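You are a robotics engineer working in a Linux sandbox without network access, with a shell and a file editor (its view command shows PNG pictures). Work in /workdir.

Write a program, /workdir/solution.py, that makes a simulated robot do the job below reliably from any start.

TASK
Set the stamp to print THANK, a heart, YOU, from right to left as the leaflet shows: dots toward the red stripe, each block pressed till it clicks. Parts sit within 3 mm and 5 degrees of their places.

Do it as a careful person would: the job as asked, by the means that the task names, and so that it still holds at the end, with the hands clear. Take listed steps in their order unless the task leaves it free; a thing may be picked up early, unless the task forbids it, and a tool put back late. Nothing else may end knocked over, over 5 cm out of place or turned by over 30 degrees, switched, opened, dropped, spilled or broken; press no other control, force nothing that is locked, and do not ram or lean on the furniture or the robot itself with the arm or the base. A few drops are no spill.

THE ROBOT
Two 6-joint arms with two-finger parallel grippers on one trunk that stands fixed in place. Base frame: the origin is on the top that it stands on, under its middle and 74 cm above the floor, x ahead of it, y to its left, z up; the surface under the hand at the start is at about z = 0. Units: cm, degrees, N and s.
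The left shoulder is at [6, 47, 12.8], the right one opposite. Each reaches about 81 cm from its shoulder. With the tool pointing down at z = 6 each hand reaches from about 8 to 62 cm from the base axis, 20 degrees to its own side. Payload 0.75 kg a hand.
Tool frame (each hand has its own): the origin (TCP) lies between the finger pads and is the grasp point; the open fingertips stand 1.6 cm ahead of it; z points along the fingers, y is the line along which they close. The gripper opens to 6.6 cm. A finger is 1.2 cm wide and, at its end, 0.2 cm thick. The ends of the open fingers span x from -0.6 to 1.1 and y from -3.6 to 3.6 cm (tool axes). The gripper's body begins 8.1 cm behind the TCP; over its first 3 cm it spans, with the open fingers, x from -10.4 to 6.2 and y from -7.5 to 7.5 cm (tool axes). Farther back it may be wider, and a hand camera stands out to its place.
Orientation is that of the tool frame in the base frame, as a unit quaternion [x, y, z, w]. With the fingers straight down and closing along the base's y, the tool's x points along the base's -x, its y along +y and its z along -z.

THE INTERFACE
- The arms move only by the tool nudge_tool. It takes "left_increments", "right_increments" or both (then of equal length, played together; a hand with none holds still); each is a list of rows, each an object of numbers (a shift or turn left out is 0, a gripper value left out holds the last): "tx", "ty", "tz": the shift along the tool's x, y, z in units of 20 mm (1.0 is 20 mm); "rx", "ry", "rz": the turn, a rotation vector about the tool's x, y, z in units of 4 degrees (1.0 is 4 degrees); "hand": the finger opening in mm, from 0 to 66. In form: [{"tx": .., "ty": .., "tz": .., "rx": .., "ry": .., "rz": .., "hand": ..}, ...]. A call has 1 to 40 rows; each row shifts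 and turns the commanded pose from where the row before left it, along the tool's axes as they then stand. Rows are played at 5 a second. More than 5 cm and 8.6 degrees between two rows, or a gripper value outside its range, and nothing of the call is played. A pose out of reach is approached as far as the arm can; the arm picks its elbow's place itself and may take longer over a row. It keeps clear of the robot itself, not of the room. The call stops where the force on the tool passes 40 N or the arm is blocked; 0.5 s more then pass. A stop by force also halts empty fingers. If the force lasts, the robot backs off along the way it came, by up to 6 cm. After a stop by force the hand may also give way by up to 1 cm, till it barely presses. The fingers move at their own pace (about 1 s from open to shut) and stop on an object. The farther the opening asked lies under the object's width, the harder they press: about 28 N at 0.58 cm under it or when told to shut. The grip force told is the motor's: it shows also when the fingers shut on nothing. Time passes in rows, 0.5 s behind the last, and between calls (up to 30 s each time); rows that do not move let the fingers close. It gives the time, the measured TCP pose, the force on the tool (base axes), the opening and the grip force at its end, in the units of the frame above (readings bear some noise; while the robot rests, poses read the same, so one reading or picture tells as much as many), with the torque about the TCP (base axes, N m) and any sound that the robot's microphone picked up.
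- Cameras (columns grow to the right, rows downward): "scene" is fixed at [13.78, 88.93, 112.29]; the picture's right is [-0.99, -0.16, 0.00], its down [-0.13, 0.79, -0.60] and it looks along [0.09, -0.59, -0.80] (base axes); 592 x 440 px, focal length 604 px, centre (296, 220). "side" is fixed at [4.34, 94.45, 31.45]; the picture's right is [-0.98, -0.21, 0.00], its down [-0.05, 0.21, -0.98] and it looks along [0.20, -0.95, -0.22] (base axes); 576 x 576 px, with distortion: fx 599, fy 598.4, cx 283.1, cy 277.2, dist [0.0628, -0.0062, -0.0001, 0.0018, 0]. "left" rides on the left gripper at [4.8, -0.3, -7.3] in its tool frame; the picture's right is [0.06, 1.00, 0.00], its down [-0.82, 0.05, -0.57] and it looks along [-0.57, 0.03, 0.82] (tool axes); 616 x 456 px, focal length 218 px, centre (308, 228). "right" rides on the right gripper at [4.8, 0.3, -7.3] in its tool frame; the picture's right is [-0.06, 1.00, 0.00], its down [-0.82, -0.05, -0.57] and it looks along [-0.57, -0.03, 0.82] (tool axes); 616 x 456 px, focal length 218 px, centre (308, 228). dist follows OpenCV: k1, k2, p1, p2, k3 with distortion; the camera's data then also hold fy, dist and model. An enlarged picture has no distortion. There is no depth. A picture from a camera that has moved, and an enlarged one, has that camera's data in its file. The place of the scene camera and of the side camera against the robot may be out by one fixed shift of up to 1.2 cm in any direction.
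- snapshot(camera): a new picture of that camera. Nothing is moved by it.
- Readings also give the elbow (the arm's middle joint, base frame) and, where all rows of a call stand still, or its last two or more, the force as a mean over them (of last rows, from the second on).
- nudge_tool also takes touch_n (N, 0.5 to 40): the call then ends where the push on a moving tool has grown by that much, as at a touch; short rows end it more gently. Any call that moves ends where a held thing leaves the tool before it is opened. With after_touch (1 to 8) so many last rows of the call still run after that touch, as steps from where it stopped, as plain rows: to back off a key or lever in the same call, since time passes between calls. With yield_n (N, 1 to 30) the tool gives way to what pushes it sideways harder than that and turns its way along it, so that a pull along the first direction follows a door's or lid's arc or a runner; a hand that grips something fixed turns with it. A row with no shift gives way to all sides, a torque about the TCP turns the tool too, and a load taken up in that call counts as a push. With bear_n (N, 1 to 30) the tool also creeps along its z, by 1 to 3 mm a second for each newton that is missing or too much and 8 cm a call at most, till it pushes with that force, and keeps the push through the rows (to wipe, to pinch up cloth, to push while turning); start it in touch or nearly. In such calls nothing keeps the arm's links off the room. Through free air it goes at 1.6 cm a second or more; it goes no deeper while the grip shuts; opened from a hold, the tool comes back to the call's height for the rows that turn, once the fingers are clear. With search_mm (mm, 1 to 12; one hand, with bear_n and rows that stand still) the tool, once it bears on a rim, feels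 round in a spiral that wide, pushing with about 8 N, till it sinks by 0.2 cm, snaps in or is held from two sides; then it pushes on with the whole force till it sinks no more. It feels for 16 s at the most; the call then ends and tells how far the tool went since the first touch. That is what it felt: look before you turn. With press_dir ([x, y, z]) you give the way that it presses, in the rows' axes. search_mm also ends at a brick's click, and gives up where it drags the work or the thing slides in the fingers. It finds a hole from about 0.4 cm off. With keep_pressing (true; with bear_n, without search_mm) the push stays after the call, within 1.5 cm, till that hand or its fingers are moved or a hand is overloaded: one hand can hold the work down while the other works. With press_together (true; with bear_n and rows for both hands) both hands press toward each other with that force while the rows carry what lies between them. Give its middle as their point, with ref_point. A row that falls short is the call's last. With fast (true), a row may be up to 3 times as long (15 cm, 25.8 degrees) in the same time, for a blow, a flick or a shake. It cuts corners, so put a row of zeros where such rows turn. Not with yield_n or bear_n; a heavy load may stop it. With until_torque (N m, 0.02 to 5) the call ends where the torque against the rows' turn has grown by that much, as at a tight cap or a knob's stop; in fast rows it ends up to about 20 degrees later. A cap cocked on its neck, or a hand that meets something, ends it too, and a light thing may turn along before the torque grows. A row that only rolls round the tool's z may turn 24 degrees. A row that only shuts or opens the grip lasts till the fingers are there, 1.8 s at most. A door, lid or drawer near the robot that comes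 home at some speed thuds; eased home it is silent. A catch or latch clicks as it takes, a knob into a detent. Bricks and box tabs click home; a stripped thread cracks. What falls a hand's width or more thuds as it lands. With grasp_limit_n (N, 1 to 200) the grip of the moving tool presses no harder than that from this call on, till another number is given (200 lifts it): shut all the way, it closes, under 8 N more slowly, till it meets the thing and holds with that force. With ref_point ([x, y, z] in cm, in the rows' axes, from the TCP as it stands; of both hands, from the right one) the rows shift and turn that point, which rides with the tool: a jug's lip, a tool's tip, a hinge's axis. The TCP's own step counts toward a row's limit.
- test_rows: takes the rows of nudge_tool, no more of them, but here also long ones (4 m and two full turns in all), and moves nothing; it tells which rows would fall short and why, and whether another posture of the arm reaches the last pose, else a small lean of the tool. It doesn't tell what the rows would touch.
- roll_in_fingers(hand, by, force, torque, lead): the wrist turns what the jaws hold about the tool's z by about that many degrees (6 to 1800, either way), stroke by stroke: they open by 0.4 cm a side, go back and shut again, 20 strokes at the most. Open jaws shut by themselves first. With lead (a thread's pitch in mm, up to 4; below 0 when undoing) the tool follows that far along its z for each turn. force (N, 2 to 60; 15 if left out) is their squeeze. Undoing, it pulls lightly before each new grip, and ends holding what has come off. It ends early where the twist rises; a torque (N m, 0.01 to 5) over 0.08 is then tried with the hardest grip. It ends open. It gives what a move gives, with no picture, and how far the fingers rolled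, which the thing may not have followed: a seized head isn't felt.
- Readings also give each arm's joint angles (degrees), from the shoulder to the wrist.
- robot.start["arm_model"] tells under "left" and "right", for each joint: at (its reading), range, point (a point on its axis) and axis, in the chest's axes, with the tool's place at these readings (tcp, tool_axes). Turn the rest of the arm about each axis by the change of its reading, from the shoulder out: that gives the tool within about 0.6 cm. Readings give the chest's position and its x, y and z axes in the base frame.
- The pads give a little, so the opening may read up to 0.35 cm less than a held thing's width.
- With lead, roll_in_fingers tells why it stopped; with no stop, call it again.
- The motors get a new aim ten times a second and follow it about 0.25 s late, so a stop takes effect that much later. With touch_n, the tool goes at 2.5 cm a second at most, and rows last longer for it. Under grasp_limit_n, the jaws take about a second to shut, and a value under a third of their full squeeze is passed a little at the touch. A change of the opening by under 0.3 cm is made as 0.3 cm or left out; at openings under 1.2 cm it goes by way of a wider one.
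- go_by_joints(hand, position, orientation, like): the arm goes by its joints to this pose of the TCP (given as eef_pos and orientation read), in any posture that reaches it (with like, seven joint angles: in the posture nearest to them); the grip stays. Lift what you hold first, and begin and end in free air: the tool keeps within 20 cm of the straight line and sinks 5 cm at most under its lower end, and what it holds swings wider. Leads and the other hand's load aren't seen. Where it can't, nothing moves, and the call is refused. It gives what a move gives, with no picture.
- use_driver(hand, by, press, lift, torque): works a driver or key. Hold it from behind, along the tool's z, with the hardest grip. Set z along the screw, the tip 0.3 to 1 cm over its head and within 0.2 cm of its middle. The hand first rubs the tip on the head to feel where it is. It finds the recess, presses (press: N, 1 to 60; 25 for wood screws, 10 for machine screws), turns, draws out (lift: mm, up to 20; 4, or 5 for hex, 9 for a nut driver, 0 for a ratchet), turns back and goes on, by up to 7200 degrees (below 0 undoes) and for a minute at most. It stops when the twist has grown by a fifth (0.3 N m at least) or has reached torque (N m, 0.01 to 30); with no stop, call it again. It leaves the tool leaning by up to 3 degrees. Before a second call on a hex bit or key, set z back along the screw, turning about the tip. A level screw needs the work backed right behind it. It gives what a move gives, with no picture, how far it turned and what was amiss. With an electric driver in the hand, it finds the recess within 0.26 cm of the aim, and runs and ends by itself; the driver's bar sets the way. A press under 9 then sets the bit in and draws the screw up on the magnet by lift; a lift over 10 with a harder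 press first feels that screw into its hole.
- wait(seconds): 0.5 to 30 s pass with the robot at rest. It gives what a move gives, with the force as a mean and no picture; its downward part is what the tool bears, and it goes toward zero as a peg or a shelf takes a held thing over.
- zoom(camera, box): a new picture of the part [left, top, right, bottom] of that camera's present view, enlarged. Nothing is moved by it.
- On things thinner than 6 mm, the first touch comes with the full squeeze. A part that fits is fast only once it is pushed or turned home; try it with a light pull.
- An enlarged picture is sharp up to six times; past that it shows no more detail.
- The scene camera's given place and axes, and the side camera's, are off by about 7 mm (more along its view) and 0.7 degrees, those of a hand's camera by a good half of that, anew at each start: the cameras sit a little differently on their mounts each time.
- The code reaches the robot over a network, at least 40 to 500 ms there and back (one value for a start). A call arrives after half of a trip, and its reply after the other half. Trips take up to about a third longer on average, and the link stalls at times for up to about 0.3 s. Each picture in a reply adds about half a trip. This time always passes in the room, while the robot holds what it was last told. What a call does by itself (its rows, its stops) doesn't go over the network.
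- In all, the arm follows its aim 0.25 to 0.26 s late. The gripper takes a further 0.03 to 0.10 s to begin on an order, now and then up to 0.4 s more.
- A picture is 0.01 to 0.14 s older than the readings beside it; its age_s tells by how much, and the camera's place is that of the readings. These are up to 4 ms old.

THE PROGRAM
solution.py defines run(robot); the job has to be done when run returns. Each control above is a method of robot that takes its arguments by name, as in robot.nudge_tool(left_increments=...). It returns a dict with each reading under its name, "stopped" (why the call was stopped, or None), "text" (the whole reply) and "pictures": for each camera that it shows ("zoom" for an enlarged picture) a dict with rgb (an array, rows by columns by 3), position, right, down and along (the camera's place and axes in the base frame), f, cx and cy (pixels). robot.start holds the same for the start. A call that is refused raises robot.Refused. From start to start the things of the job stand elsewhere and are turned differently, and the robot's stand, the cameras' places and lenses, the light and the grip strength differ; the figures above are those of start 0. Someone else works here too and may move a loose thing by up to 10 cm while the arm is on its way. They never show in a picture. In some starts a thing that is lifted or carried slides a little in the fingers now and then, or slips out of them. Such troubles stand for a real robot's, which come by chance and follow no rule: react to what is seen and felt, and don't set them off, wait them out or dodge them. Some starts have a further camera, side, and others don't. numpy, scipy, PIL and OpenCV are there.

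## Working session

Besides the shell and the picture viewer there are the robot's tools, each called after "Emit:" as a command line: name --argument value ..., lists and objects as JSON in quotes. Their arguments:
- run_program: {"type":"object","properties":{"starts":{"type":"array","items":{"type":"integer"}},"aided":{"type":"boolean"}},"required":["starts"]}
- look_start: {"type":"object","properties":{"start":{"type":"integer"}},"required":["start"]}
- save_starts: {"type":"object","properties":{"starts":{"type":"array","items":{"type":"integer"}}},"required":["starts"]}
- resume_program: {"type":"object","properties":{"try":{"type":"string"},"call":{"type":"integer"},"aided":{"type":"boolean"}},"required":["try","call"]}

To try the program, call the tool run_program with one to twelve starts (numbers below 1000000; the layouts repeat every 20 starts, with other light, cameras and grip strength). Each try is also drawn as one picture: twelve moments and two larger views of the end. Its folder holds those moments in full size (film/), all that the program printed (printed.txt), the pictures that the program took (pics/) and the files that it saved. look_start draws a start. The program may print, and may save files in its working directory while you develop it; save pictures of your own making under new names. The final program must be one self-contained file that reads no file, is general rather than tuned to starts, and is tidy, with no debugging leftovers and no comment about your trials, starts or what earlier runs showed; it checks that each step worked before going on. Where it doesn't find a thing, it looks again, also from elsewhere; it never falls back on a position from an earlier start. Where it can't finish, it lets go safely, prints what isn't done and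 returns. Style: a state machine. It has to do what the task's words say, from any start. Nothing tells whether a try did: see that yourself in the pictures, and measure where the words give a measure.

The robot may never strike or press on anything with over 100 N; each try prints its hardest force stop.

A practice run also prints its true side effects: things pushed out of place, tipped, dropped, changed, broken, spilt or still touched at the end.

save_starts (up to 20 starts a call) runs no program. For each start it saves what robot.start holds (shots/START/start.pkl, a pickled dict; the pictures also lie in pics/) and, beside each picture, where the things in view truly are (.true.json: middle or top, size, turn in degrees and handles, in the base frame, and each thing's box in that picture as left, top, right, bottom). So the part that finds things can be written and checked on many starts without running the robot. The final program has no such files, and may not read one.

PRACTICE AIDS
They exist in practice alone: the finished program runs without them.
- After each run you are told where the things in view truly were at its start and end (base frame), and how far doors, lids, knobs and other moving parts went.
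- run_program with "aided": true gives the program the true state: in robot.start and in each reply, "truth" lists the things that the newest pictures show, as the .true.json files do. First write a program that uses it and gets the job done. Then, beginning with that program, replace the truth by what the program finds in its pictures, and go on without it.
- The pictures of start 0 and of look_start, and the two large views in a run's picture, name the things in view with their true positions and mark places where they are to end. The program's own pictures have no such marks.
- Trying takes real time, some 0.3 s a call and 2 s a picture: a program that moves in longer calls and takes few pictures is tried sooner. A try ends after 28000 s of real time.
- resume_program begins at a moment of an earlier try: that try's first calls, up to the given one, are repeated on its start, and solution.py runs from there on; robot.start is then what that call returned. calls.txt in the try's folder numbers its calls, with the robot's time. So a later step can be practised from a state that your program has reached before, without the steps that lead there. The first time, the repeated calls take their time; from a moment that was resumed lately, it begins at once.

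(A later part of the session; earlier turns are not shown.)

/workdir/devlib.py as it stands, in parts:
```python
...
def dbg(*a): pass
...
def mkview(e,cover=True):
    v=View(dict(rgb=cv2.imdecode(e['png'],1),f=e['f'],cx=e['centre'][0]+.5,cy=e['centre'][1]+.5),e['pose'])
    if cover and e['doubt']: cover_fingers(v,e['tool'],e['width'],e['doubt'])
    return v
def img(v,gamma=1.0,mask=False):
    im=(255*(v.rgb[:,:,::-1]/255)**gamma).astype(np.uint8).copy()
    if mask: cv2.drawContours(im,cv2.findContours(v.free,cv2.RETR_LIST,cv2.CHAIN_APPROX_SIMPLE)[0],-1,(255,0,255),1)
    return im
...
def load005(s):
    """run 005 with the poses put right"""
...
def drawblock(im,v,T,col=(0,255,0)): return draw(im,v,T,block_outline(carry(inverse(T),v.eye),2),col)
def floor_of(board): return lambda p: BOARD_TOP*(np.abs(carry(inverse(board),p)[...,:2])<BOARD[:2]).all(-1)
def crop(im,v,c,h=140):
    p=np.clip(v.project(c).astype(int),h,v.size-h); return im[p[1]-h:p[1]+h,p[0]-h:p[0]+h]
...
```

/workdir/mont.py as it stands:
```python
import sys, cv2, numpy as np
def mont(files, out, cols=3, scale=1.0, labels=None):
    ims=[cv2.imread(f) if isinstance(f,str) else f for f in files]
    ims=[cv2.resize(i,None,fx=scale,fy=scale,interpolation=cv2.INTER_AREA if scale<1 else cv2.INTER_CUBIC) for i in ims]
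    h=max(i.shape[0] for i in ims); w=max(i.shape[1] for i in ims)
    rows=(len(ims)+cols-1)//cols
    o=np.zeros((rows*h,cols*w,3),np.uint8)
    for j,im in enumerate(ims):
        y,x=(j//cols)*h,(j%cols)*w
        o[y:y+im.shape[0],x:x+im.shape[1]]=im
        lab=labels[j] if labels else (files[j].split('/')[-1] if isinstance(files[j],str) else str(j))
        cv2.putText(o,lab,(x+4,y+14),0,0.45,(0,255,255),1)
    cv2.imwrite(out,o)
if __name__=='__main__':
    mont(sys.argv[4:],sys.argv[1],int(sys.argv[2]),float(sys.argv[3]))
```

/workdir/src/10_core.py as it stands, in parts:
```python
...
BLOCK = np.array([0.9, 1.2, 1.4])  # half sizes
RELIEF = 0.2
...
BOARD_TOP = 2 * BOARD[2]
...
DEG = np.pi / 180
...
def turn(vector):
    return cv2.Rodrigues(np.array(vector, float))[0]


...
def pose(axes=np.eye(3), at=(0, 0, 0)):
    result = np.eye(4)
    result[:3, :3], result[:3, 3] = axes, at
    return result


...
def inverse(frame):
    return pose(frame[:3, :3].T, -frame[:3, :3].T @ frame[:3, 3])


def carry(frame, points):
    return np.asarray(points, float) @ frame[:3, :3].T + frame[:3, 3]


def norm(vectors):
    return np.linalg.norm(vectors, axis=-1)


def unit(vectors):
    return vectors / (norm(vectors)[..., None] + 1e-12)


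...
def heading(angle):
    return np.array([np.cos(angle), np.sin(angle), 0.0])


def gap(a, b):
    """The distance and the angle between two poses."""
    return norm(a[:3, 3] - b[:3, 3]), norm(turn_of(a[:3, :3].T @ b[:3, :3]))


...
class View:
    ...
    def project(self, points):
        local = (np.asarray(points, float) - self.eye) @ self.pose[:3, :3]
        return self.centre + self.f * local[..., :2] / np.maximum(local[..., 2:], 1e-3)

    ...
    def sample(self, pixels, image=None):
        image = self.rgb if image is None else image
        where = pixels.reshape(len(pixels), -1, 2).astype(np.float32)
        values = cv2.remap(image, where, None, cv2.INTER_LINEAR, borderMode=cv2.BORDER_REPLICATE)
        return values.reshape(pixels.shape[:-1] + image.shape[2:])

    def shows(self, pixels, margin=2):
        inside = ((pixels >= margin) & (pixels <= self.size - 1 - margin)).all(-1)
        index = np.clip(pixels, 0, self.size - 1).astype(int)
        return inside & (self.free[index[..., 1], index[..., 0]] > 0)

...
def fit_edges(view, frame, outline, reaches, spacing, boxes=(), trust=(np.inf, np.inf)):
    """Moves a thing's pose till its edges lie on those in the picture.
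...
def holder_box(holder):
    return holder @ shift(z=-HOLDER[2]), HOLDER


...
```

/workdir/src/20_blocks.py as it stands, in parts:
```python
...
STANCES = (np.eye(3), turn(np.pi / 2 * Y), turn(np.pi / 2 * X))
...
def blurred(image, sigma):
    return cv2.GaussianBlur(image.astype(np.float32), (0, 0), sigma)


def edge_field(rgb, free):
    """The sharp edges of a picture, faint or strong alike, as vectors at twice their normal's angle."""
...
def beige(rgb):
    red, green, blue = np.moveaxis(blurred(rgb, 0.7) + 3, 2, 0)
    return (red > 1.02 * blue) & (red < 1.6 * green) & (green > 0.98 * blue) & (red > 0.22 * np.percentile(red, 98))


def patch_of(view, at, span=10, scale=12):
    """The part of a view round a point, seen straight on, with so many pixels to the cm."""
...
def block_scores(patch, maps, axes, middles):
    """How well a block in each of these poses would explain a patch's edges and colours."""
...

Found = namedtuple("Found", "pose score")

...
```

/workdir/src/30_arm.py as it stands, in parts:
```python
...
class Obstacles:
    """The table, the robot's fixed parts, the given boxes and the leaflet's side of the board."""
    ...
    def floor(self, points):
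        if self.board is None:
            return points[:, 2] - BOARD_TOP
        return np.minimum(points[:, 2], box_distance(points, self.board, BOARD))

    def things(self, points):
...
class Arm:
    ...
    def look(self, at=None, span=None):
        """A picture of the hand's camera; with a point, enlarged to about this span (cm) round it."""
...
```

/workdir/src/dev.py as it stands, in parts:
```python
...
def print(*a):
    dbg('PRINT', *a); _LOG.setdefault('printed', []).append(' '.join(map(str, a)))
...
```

View /workdir/v/gl.jpg

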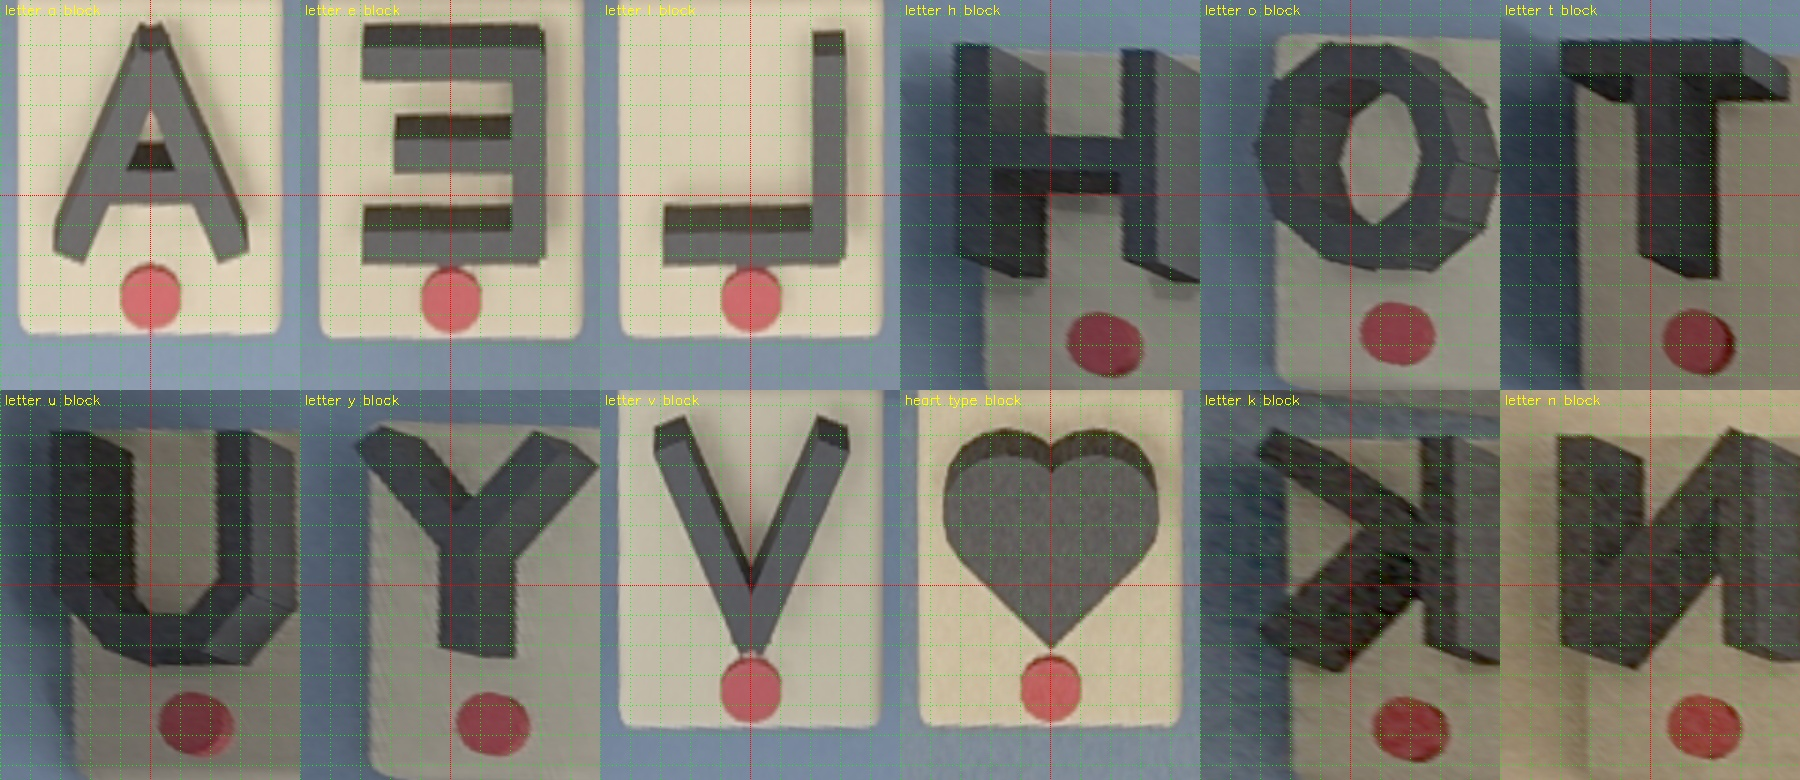

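```bash
cd /workdir; python3 - <<'E'
p='/workdir/src/20_blocks.py'; s=open(p).read()
i=s.index('Found = namedtuple')
s=s[:i]+'''def guess_blocks(view, near, radius, floor, leans):
    """Likely poses of a block within the radius of a point, as (score, pose), the best first.

    floor(points) tells the height that a block would rest on; leans are the tilts to start from.
    """
    patch = patch_of(view, near, span=int(2 * radius + 7))
    field, colour = edge_field(patch.rgb, patch.free), beige(patch.rgb) | (patch.free == 0)
    coarse, fine = (np.dstack([blurred(field, sigma) * (0.6 + sigma), blurred(colour, 1), patch.free]).astype(np.float32)
                    for sigma in (2, 0.8))
    steps = np.arange(-radius, radius + 0.01, 0.33)
    spots = near + np.array([(x, y, 0) for x, y in product(steps, steps) if np.hypot(x, y) <= radius])
    spots[:, 2] = floor(spots)
    rng, guesses = np.random.default_rng(0), []
    for stance, lean in product(STANCES, leans):
        turned = np.array([turn(lean) @ turn(yaw * Z) @ stance for yaw in np.arange(0, 180, 12) * DEG])
        axes = np.repeat(turned, len(spots), 0)
        middles = np.tile(spots, (len(turned), 1))
        middles[:, 2] = np.abs(stance[2]) @ BLOCK + (BOARD_TOP * 0.7 if norm(lean) else middles[:, 2])
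        scores = block_scores(patch, coarse, axes, middles)
        for spread in (1, 1, 0.8, 0.6, 0.45, 0.3, 0.2):
            order = np.argsort(-scores)[:int(3 + 12 * spread)]
            picks = np.r_[order, rng.choice(order, 250)]
            moves = rng.normal(size=(len(picks), 6)) * spread * (np.arange(len(picks)) >= len(order))[:, None]
            axes = Rotation.from_rotvec(moves[:, :3] * (3, 3, 6) * DEG).as_matrix() @ axes[picks]
            middles = middles[picks] + 0.12 * moves[:, 3:5] @ patch.pose[:3, :2].T
            tilts = np.arccos(np.minimum(np.abs(axes[:, 2]).max(1), 1))
            scores = block_scores(patch, coarse if spread > 0.7 else fine, axes, middles) * (1 - 0.3 * tilts)
        guesses.append((scores.max(), pose(axes[scores.argmax()], middles[scores.argmax()])))
    return sorted(guesses, key=lambda guess: -guess[0])


def fit_block(view, guess, boxes=(), trust=(6 * DEG, 0.5), slack=0.15):
    scale = view.f / norm(guess[:3, 3] - view.eye)
    reaches = [max(2, round(share * slack * scale)) for share in (1, 0.6, 0.4, 0.3)]
    return fit_edges(view, guess, block_outline, reaches, 0.08, boxes, trust)


def tilt_of(frame):
    """How far a block is from resting flat on one of its faces."""
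    return np.arccos(min(np.abs(frame[2, :3]).max(), 1))


def locate_block(view, near, floor, boxes=(), radius=1.7):
    """The exact pose of the block that a close picture shows near a point, or None."""
    leans = [np.zeros(3)] + [18 * DEG * axis for axis in (X, -X, Y, -Y)]
    best, best_merit = None, 0.0
    for score, guess in guess_blocks(view, near, radius, floor, leans)[:6]:
        fit = fit_block(view, guess, boxes)
        merit = fit.share + score - 0.3 * tilt_of(fit.pose)
        if score > 0.3 and fit.share > 0.6 and fit.count > 80 and merit > best_merit:
            best, best_merit = fit.pose, merit
    return best


def spot_blocks(view, region, floor, step=0.12):
    """The rough poses of the blocks in a wide picture, as (score, pose); region(points) tells where to look."""
    spread = int(1.1 * view.eye[2] / step)
    points = np.dstack([step * (np.indices((2 * spread,) * 2).T - spread) + view.eye[:2], np.full((2 * spread,) * 2, 2.0)])
    pixels = view.project(points)
    rgb = view.sample(pixels, blurred(view.rgb, 0.4 * view.f / view.eye[2] * step))
    field = edge_field(rgb, view.shows(pixels)) * cv2.dilate(beige(rgb).astype(np.uint8), np.ones((5, 5)))[..., None]
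    corners = blurred(norm(field), 1.2 / step) - norm(blurred(field, 1.2 / step))
    peaks = np.argwhere((corners == cv2.dilate(corners, np.ones((13, 13)))) & (corners > 0.035))
    seeds = points[tuple(peaks.T)]
    seeds = seeds[region(seeds) & view.shows(view.project(seeds))]
    guesses = [guess_blocks(view, seed, 1.7, floor, [np.zeros(3)])[0] for seed in seeds]
    found = []
    for score, frame in sorted(guesses, key=lambda guess: -guess[0]):
        if score > 0.2 and all(gap(frame, other)[0] > 1.9 for _, other in found):
            found.append((score, frame))
    return found


# ---------------------------------------------------------------- reading letters

# The raised strokes, mirrored as type is, on a grid from -1 to 1 each way.
STROKES = {
    "T": [[(-1, 1), (1, 1)], [(0, 1), (0, -1)]],
    "H": [[(-1, -1), (-1, 1)], [(1, -1), (1, 1)], [(-1, 0), (1, 0)]],
    "A": [[(-1, -1), (0, 1), (1, -1)], [(-0.6, -0.35), (0.6, -0.35)]],
    "N": [[(1, -1), (1, 1), (-1, -1), (-1, 1)]],
    "K": [[(1, -1), (1, 1)], [(-1, 1), (1, -0.15)], [(0.4, 0.2), (-1, -1)]],
    "heart": [[(0, -0.9), (-1.1, 0.2), (-1, 0.7), (-0.55, 0.85), (0, 0.6), (0.55, 0.85), (1, 0.7), (1.1, 0.2), (0, -0.9)]],
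    "Y": [[(-1, 1), (0, 0), (1, 1)], [(0, 0), (0, -1)]],
    "O": [[(np.cos(angle), np.sin(angle)) for angle in np.arange(13) * 30 * DEG]],
    "U": [[(-1, 1), (-1, -0.45), (-0.65, -0.9), (0, -1.03), (0.65, -0.9), (1, -0.45), (1, 1)]],
    "E": [[(-1, 1), (1, 1), (1, -1), (-1, -1)], [(-0.55, 0), (1, 0)]],
    "L": [[(1, 1), (1, -1), (-1, -1)]],
    "V": [[(-1, 1), (0, -1), (1, 1)]],
}
DOT = np.array([0, -0.88, BLOCK[2] + 0.03])
FACE_STEP, FACE_MIDDLE = 0.03, np.array([28, 38])


def letter_picture(letter, eye):
    """Where a raised letter hides its block's end from an eye, which is given in the block's axes."""
    picture = np.zeros(2 * FACE_MIDDLE[::-1] + 1, np.uint8)
    for stroke, height in product(STROKES[letter], np.linspace(0, RELIEF, 6)):
        points = np.array(stroke) * (0.53, 0.61) + (0, 0.26) - height * eye[:2] / (eye[2] - BLOCK[2])
        line = [np.round(8 * (points / FACE_STEP + FACE_MIDDLE)).astype(np.int32)]
        cv2.polylines(picture, line, False, 1, 6, shift=3)
        if letter == "heart":
            cv2.fillPoly(picture, line, 1, shift=3)
    return blurred(picture, 1)


def face_picture(view, frame):
    """The colours of a block's +z end, against its own light parts, and the share of it in view."""
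    flat = FACE_STEP * (np.indices(2 * FACE_MIDDLE + 1).T - FACE_MIDDLE)
    pixels = view.project(carry(frame, np.dstack([flat, np.full(flat.shape[:2], BLOCK[2])])))
    rgb = blurred(view.sample(pixels), 0.8) + 3
    return rgb / np.percentile(rgb[4:-4, 4:-4], 80, axis=(0, 1)), view.shows(pixels).mean()


Reading = namedtuple("Reading", "pose letter")


def read_block(view, frame):
    """What a picture tells of a block: its pose with z out of the letter's end, and the letter.

    The letter is None if only the blank end shows or the strokes are unclear. If the picture
    tells nothing of either end, None is returned.
    """
    if carry(inverse(frame), view.eye)[2] < 0:
        frame = frame @ pose(turn(np.pi * X))
    if unit(carry(inverse(frame), view.eye) - BLOCK[2] * Z)[2] < 0.25:
        return None
    colours, share = face_picture(view, frame)
    inner = colours[5:-5, 5:-5]
    red = blurred(inner[..., 0] > 1.6 * inner[..., 1], 4)
    if share < 0.9:
        return None
    if red.max() < 0.3:
        blank = (inner[..., 0] < 0.55).mean() < 0.03
        return Reading(frame @ pose(turn(np.pi * X)), None) if blank else None
    if red.argmax() > red.size / 2:
        frame, colours = frame @ pose(turn(np.pi * Z)), colours[::-1, ::-1]
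    dark = np.clip((0.8 - colours[12:-3, 3:-3, 0]) / 0.3, 0, 1)
    eye = carry(inverse(frame), view.eye)
    matches = sorted((cv2.matchTemplate(letter_picture(letter, eye)[9:], dark.astype(np.float32), cv2.TM_CCOEFF_NORMED).max(), letter)
                     for letter in STROKES)
    (second, _), (best, letter) = matches[-2:]
    dbg('read', matches[-3:])
    return Reading(frame, letter if best > 0.75 and 1 - second > 1.8 * (1 - best) else None)
'''
open(p,'w').write(s)
E
cat > t4.py <<'E'
from devlib import *
import time, devlib
rng=np.random.default_rng(1); OUT=[]
devlib.dbg=lambda *a: print('     ',[(round(float(x),2),l) for x,l in a[1]],end='')
for s in (9,18,3,1):
    L=load005(s); ims=[];labs=[]
    for e in L['views']:
        if e['tag'] in (None,'survey'): continue
        t=e['truth'][e['tag']]; v=mkview(e); c=np.array(t['centre'])
        if not v.shows(v.project(c),40): continue
        t0=time.time(); T=locate_block(v,c+np.r_[rng.normal(size=2)*.5,0],floor_of(L['board'])); dt=time.time()-t0
        if T is None: print(s,e['n'],'none'); continue
        d=T[:3,3]-c; ray=unit(c-v.eye); r=read_block(v,T)
        zz=Z if t['tilt']==0 else -heading(t['yaw']*DEG)
        bad=tilt_of(T)>3 or norm(d)>.55 or abs(T[:3,2]@zz)<.95 or (r and r.pose[:3,2]@zz<.9)
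        if bad or (r and r.pose[:3,2]@ray<0): print(s,e['n'],e['tag'],'BAD' if bad else '',r and r.letter,'%.0f'%tilt_of(T),d,'%.2fs'%dt)
E
python3 t4.py
```

```text
      [(0.39, 'heart'), (0.48, 'K'), (0.94, 'A')]9 25 letter a block  A 2 [-0.18 -0.03 -0.11] 0.25s
9 30 letter k block BAD None 3 [-0.6   0.03  0.69] 0.24s
9 33 none
9 34 none
      [(0.39, 'T'), (0.52, 'L'), (0.92, 'E')]9 35 letter e block  E 2 [-0.17 -0.02 -0.07] 0.22s
      [(0.48, 'E'), (0.66, 'U'), (0.92, 'L')]9 36 letter l block  L 2 [-0.13 -0.03 -0.06] 0.22s
      [(0.69, 'K'), (0.81, 'N'), (0.9, 'H')]9 44 letter h block  H 2 [-0.05 -0.   -0.09] 0.23s
      [(0.51, 'E'), (0.73, 'U'), (0.93, 'O')]9 47 letter o block  O 2 [-0.13 -0.21 -0.11] 0.23s
      [(0.62, 'V'), (0.83, 'Y'), (0.95, 'T')]9 51 letter t block  T 1 [-0.31  0.09 -0.01] 0.23s
      [(0.67, 'O'), (0.69, 'L'), (0.94, 'U')]9 54 letter u block  U 2 [-0.4   0.1  -0.05] 0.23s
      [(0.78, 'T'), (0.8, 'V'), (0.95, 'Y')]9 57 letter y block  Y 3 [-0.35 -0.27 -0.13] 0.22s
      [(0.64, 'heart'), (0.76, 'Y'), (0.91, 'V')]9 58 letter v block  V 2 [-0.24  0.09 -0.06] 0.22s
      [(0.56, 'K'), (0.58, 'N'), (0.95, 'A')]18 28 letter a block  A 2 [ 0.24 -0.05  0.12] 0.22s
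      [(0.5, 'Y'), (0.53, 'V'), (0.92, 'heart')]18 29 heart type block  heart 1 [ 0.18 -0.1  -0.05] 0.23s
      [(0.69, 'H'), (0.82, 'N'), (0.94, 'K')]18 32 letter k block  K 2 [0.08 0.09 0.24] 0.24s
      [(0.76, 'K'), (0.78, 'H'), (0.94, 'N')]18 36 letter n block  N 1 [-0.17  0.15  0.36] 0.23s
      [(0.39, 'T'), (0.52, 'L'), (0.93, 'E')]18 37 letter e block  E 1 [ 0.22 -0.1  -0.04] 0.23s
      [(0.47, 'E'), (0.66, 'U'), (0.92, 'L')]18 38 letter l block  L 2 [ 0.2  -0.09  0.05] 0.22s
      [(0.65, 'K'), (0.82, 'N'), (0.95, 'H')]18 47 letter h block  H 2 [-0.14 -0.03 -0.06] 0.23s
      [(0.51, 'heart'), (0.53, 'U'), (0.93, 'O')]18 48 letter o block  O 2 [-0.11  0.03 -0.1 ] 0.22s
      [(0.6, 'V'), (0.84, 'Y'), (0.96, 'T')]18 51 letter t block  T 2 [-0.27 -0.09 -0.05] 0.24s
18 52 letter u block BAD None 0 [-0.53  0.2   0.39] 0.23s
      [(0.7, 'L'), (0.72, 'O'), (0.92, 'U')]18 55 letter u block  U 1 [-0.07  0.09  0.04] 0.23s
18 56 none
      [(0.76, 'T'), (0.77, 'V'), (0.96, 'Y')]18 59 letter y block  Y 1 [-0.38  0.17  0.09] 0.23s
      [(0.65, 'heart'), (0.75, 'Y'), (0.91, 'V')]18 60 letter v block  V 2 [-0.14  0.1  -0.07] 0.23s
      [(0.38, 'heart'), (0.48, 'K'), (0.94, 'A')]3 24 letter a block  A 2 [ 0.02  0.07 -0.15] 0.24s
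      [(0.5, 'Y'), (0.54, 'V'), (0.92, 'heart')]3 25 heart type block  heart 2 [ 0.01  0.06 -0.17] 0.22s
      [(0.57, 'H'), (0.72, 'N'), (0.94, 'K')]3 28 letter k block  K 2 [-0.18 -0.04  0.17] 0.24s
      [(0.74, 'K'), (0.79, 'H'), (0.95, 'N')]3 30 letter n block  N 2 [-0.15 -0.09  0.13] 0.23s
      [(0.39, 'T'), (0.51, 'L'), (0.92, 'E')]3 31 letter e block  E 2 [-0.01  0.06 -0.15] 0.23s
      [(0.48, 'E'), (0.66, 'U'), (0.92, 'L')]3 32 letter l block  L 2 [ 0.    0.02 -0.05] 0.24s
      [(0.7, 'K'), (0.83, 'N'), (0.91, 'H')]3 41 letter h block  H 1 [ 0.21 -0.08 -0.1 ] 0.24s
3 43 letter o block BAD None 1 [ 0.49 -0.25  0.01] 0.23s
      [(0.59, 'heart'), (0.71, 'U'), (0.94, 'O')]3 44 letter o block  O 1 [ 0.28 -0.15  0.06] 0.23s
      [(0.62, 'V'), (0.83, 'Y'), (0.97, 'T')]3 48 letter t block BAD T 1 [ 0.43 -0.35 -0.05] 0.23s
      [(0.64, 'L'), (0.67, 'H'), (0.92, 'U')]3 52 letter u block  U 2 [-0.11 -0.03 -0.03] 0.21s
3 55 letter y block BAD None 1 [-0.47  0.02  0.4 ] 0.23s
      [(0.74, 'V'), (0.78, 'T'), (0.97, 'Y')]3 56 letter y block  Y 1 [-0.12  0.1   0.15] 0.22s
      [(0.62, 'heart'), (0.76, 'Y'), (0.93, 'V')]3 57 letter v block  V 2 [0.16 0.04 0.06] 0.22s
      [(0.5, 'Y'), (0.53, 'V'), (0.93, 'heart')]1 26 heart type block  heart 2 [ 0.19 -0.23 -0.1 ] 0.22s
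      [(0.7, 'H'), (0.75, 'K'), (0.88, 'N')]1 32 letter n block  N 1 [0.29 0.08 0.37] 0.22s
      [(0.39, 'T'), (0.53, 'L'), (0.94, 'E')]1 33 letter e block  E 2 [ 0.27 -0.27 -0.1 ] 0.22s
      [(0.51, 'E'), (0.65, 'U'), (0.93, 'L')]1 34 letter l block  L 2 [ 0.25 -0.15 -0.02] 0.22s
      [(0.64, 'A'), (0.66, 'N'), (0.74, 'H')]1 42 letter h block  None 2 [-0.11  0.09 -0.01] 0.23s
      [(0.55, 'heart'), (0.71, 'U'), (0.96, 'O')]1 46 letter o block  O 2 [-0.25 -0.33 -0.01] 0.23s
      [(0.61, 'V'), (0.84, 'Y'), (0.96, 'T')]1 50 letter t block  T 2 [-0.42 -0.16 -0.07] 0.23s
      [(0.66, 'O'), (0.67, 'L'), (0.95, 'U')]1 53 letter u block  U 2 [-0.27 -0.2  -0.04] 0.23s
```

```bash
cd /workdir; cat > t6.py <<'E'
from devlib import *
import time
for s in (9,18,3,1):
    L=load005(s); ims=[];labs=[]
    ob=Obstacles([holder_box(L['holder'])],L['board'])
    for e in L['views']:
        if e['tag']!='survey': continue
        v=mkview(e); T=[np.array(t['centre']) for k,t in e['truth'].items() if 'block' in k]
        t0=time.time(); F=spot_blocks(v,lambda p:(ob.things(p)>.3)&(np.abs(p[:,1]-L['board'][1,3])<50)&(p[:,0]>-5),floor_of(L['board'])); dt=time.time()-t0
        im=img(v); out=[]
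        for sc,P in F:
            d=min(norm(P[:3,3]-c) for c in T); drawblock(im,v,P,(0,255,0) if d<1.5 else (0,0,255)); out.append(('%.2f/%.1f' if d<1.5 else 'FP%.2f/%.0f')%(sc,d))
        for c in T:
            if v.shows(v.project(c),8) and np.abs(c-v.eye)[:2].max()<1.05*v.eye[2] and not any(norm(P[:3,3]-c)<1.5 for _,P in F): out.append(f'MISS{c}')
        print(s,e['n'],'%.1fs'%dt,*out)
        ims.append(im[:300]); labs.append(str(e['n']))
    mont(ims,f'v/sur{s}.jpg',3,1,labs)
E
python3 t6.py
```

```text
9 20 0.8s 0.78/0.1 0.78/0.2 0.70/0.2 0.52/0.2 FP0.45/2 FP0.34/12 FP0.33/17 FP0.32/10 FP0.32/12 FP0.31/19 FP0.31/14 FP0.30/10 FP0.27/18 FP0.22/26 MISS[13.3  1.6  1.3]
9 21 0.5s 0.87/0.2 0.82/0.2 0.73/0.2 FP0.38/10 FP0.34/17 FP0.31/12 FP0.31/20 FP0.31/15
9 22 1.0s 0.81/0.2 0.80/0.2 0.74/0.3 0.73/0.2 0.65/0.4 0.55/0.8 FP0.35/10 FP0.34/14 FP0.31/10 FP0.31/11 FP0.27/17 FP0.27/12 FP0.23/17 FP0.23/26 FP0.20/22 FP0.20/18
9 23 0.5s 0.85/0.1 0.84/0.1 0.80/0.1 0.80/0.3 0.75/0.2 FP0.33/18 FP0.28/17
9 24 0.6s FP0.35/9 FP0.31/12 FP0.31/18 FP0.31/14 FP0.27/25 FP0.27/27 FP0.21/23 FP0.21/19
9 37 0.7s 0.89/0.3 0.76/0.4 0.69/0.5 0.58/0.2 0.57/0.3 0.46/0.7 0.39/1.2 FP0.37/7 FP0.33/19 FP0.26/9 FP0.25/12 FP0.21/15
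9 38 0.5s 0.89/0.2 0.87/0.3 0.82/0.2 0.33/0.5 FP0.28/10 FP0.26/6 FP0.26/7
9 39 0.7s 0.89/0.2 0.71/0.3 0.63/0.7 0.59/0.2 0.46/0.3 FP0.28/6 FP0.25/10 FP0.23/10 FP0.23/16 FP0.22/12
9 40 0.5s 0.68/0.7 0.67/0.7 0.67/0.3 0.41/0.4 0.35/1.1 FP0.26/18
9 41 0.9s 0.86/0.4 0.85/0.5 0.79/0.7 0.75/0.5 0.58/0.5 0.56/0.9 FP0.37/6 FP0.31/17 FP0.30/18 FP0.28/8 FP0.27/19 FP0.26/4 FP0.25/9 FP0.24/25 FP0.23/12
18 20 0.9s 0.87/0.1 0.79/0.2 0.77/0.1 0.76/0.1 0.74/0.1 FP0.43/4 FP0.36/23 FP0.34/22 FP0.30/10 FP0.30/12 FP0.29/14 FP0.29/18 FP0.28/19 FP0.27/9 FP0.25/11 FP0.24/6 FP0.21/16
18 21 0.6s 0.78/0.1 0.39/0.3 FP0.35/12 FP0.32/20 FP0.31/21 FP0.25/27 FP0.25/20
18 22 1.2s 0.85/0.1 0.84/0.1 0.80/0.2 0.77/0.3 0.73/0.2 0.63/0.3 FP0.28/14 FP0.27/9 FP0.26/11 FP0.26/9 FP0.26/10 FP0.25/24 FP0.25/8 FP0.25/12 FP0.25/21 FP0.23/17 FP0.22/3 FP0.21/16 FP0.21/16
18 23 0.6s 0.77/0.2 0.64/0.5 0.56/0.3 0.53/0.2 FP0.31/23 FP0.30/27 FP0.29/22 FP0.29/19 FP0.29/24 FP0.25/14 FP0.20/16
18 24 1.1s 0.86/0.1 0.78/0.1 0.75/0.1 0.64/0.2 FP0.33/11 FP0.33/8 FP0.32/17 FP0.32/4 FP0.30/14 FP0.30/19 FP0.28/8 FP0.27/17 FP0.25/15 FP0.23/6
18 39 1.0s 0.83/0.2 0.80/0.3 0.78/0.1 0.75/0.6 0.69/0.3 0.59/0.4 FP0.36/11 FP0.35/8 FP0.35/14 FP0.34/12 FP0.32/10 FP0.32/12 FP0.28/17 FP0.24/18
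18 40 0.5s 0.93/0.4 0.53/1.0 FP0.37/9 FP0.37/10 FP0.32/15
18 41 1.2s 0.89/0.1 0.89/0.3 0.79/0.4 0.73/0.2 0.69/0.3 0.60/0.4 FP0.32/9 FP0.32/14 FP0.31/12 FP0.31/16 FP0.31/12 FP0.30/20 FP0.29/17 FP0.25/8 FP0.24/18 FP0.23/16 FP0.23/15 FP0.23/11 FP0.22/4 FP0.21/8
18 42 0.5s 0.90/0.1 0.84/0.2 0.83/0.2 0.82/0.1 FP0.31/3 FP0.28/20 FP0.26/5
18 43 0.9s 0.70/0.4 FP0.36/12 FP0.35/9 FP0.35/9 FP0.32/12 FP0.32/3 FP0.32/13 FP0.32/14 FP0.31/9 FP0.31/14 FP0.31/15 FP0.30/18 FP0.27/13 FP0.23/18
3 19 0.5s 0.78/0.1 0.78/0.2 0.73/0.2 0.69/0.2 FP0.33/12 FP0.31/12 FP0.31/12 FP0.31/21 FP0.29/10 FP0.29/10 FP0.28/17 FP0.23/20
3 20 0.3s FP0.29/20 FP0.29/12 FP0.28/15
3 21 0.7s 0.80/0.1 0.74/0.1 0.73/0.1 0.71/0.1 0.58/0.3 0.41/0.5 FP0.33/13 FP0.29/11 FP0.28/10 FP0.27/10 FP0.24/11 FP0.23/13 FP0.23/19
3 22 0.4s 0.83/0.1 0.77/0.1 0.67/0.1 0.64/0.3 0.63/0.1 FP0.27/10 FP0.24/4
3 23 0.8s 0.65/0.2 FP0.34/20 0.32/0.8 FP0.32/10 FP0.32/12 FP0.31/12 FP0.31/13 FP0.24/19 FP0.23/17 FP0.22/12 FP0.22/10 FP0.20/16
3 33 0.7s 0.91/0.2 0.89/0.3 0.88/0.2 0.78/0.3 0.77/0.6 0.71/0.4 FP0.53/7 FP0.31/21 FP0.31/12 FP0.30/7 FP0.30/12 FP0.28/11 FP0.26/13
3 34 0.5s 0.92/0.5 0.91/0.5 0.77/0.4 FP0.29/10 FP0.28/7 FP0.27/13
3 35 1.0s 0.90/0.3 0.90/0.2 0.85/0.1 0.83/0.2 0.76/0.1 0.59/0.6 0.47/0.2 FP0.34/7 FP0.33/3 FP0.28/11 FP0.27/9 FP0.26/12 FP0.23/9 FP0.21/6
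3 36 0.4s 0.94/0.3 0.87/0.3 0.59/0.2 FP0.28/16 FP0.20/16
3 37 0.7s 0.90/0.3 0.89/0.3 0.66/0.5 0.57/0.4 FP0.45/7 FP0.33/9 FP0.32/11 FP0.32/11 FP0.31/7 FP0.30/11 FP0.29/13 FP0.28/9
1 20 0.6s 0.89/0.2 0.72/0.3 0.70/0.2 0.68/0.3 0.64/0.1 FP0.49/5 FP0.30/20 FP0.26/10 FP0.25/18 FP0.25/12 FP0.24/22 FP0.23/22 FP0.21/24
1 21 0.4s FP0.32/20 FP0.27/13 FP0.26/17
1 22 0.8s 0.78/0.3 0.73/0.3 0.71/0.2 0.69/0.2 0.67/0.2 FP0.34/2 FP0.31/5 FP0.30/19 FP0.26/10 FP0.24/12 FP0.22/15 FP0.20/9
1 23 0.3s 0.85/0.1 0.61/0.3 0.54/0.1 FP0.27/19
1 24 1.0s 0.80/0.3 0.62/0.3 0.59/0.2 0.56/0.3 FP0.36/5 FP0.32/12 FP0.32/10 FP0.31/20 FP0.30/18 FP0.30/9 FP0.29/23 FP0.25/6 FP0.25/17 FP0.23/4 FP0.22/11 FP0.20/22
1 35 0.7s 0.85/0.2 0.77/0.2 0.69/0.2 0.60/0.8 0.52/0.1 FP0.33/11 FP0.33/4 FP0.32/10 FP0.32/7 FP0.32/16 FP0.32/5 FP0.32/7 FP0.28/20
1 36 0.5s 0.70/0.2 0.63/0.2 FP0.34/13 FP0.32/6 0.31/0.7 FP0.31/18 FP0.27/22
1 37 1.0s 0.90/0.4 0.83/0.5 0.67/0.5 0.64/0.2 0.60/0.3 0.53/1.0 FP0.32/8 FP0.32/11 FP0.32/8 FP0.31/5 FP0.31/16 FP0.28/12 FP0.27/3 FP0.25/9 FP0.25/16
1 38 0.7s 0.87/0.2 0.85/0.2 0.76/0.2 0.68/0.2 FP0.41/2 0.36/0.3 FP0.32/19 FP0.27/13
1 39 0.8s 0.87/0.4 FP0.34/10 FP0.34/7 FP0.33/5 FP0.33/14 FP0.32/7 FP0.30/16 FP0.30/13 FP0.29/18 FP0.29/11 0.28/1.1 FP0.23/12
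```

```bash
cd /workdir; cat > t7.py <<'E'
from devlib import *
ims=[];labs=[]
for s,n in ((9,33),(9,34),(18,56),(1,42),(9,30)):
    L=load005(s); e=L['views'][n]; t=e['truth'][e['tag']]; v=mkview(e); c=np.array(t['centre'])
    G=guess_blocks(v,c,1.7,floor_of(L['board']),[np.zeros(3)] + [18 * DEG * axis for axis in (X, -X, Y, -Y)])
    for sc,g in G[:5]:
        f=fit_block(v,g); ims.append(crop(drawblock(drawblock(img(v,.8),v,g,(0,0,255)),v,f.pose),v,c)); labs.append(f'{sc:.2f} {f.share:.2f} {f.count} t{tilt_of(f.pose):.0f}')
    p=patch_of(v,c); ims.append(cv2.resize(np.dstack([np.clip(255*norm(edge_field(p.rgb,p.free)),0,255)]*2+[beige(p.rgb)*100]).astype(np.uint8),(280,280))); labs.append('')
mont(ims,'v/a.jpg',6,.9,labs)
E
python3 t7.py
```

```text
(no output)
```

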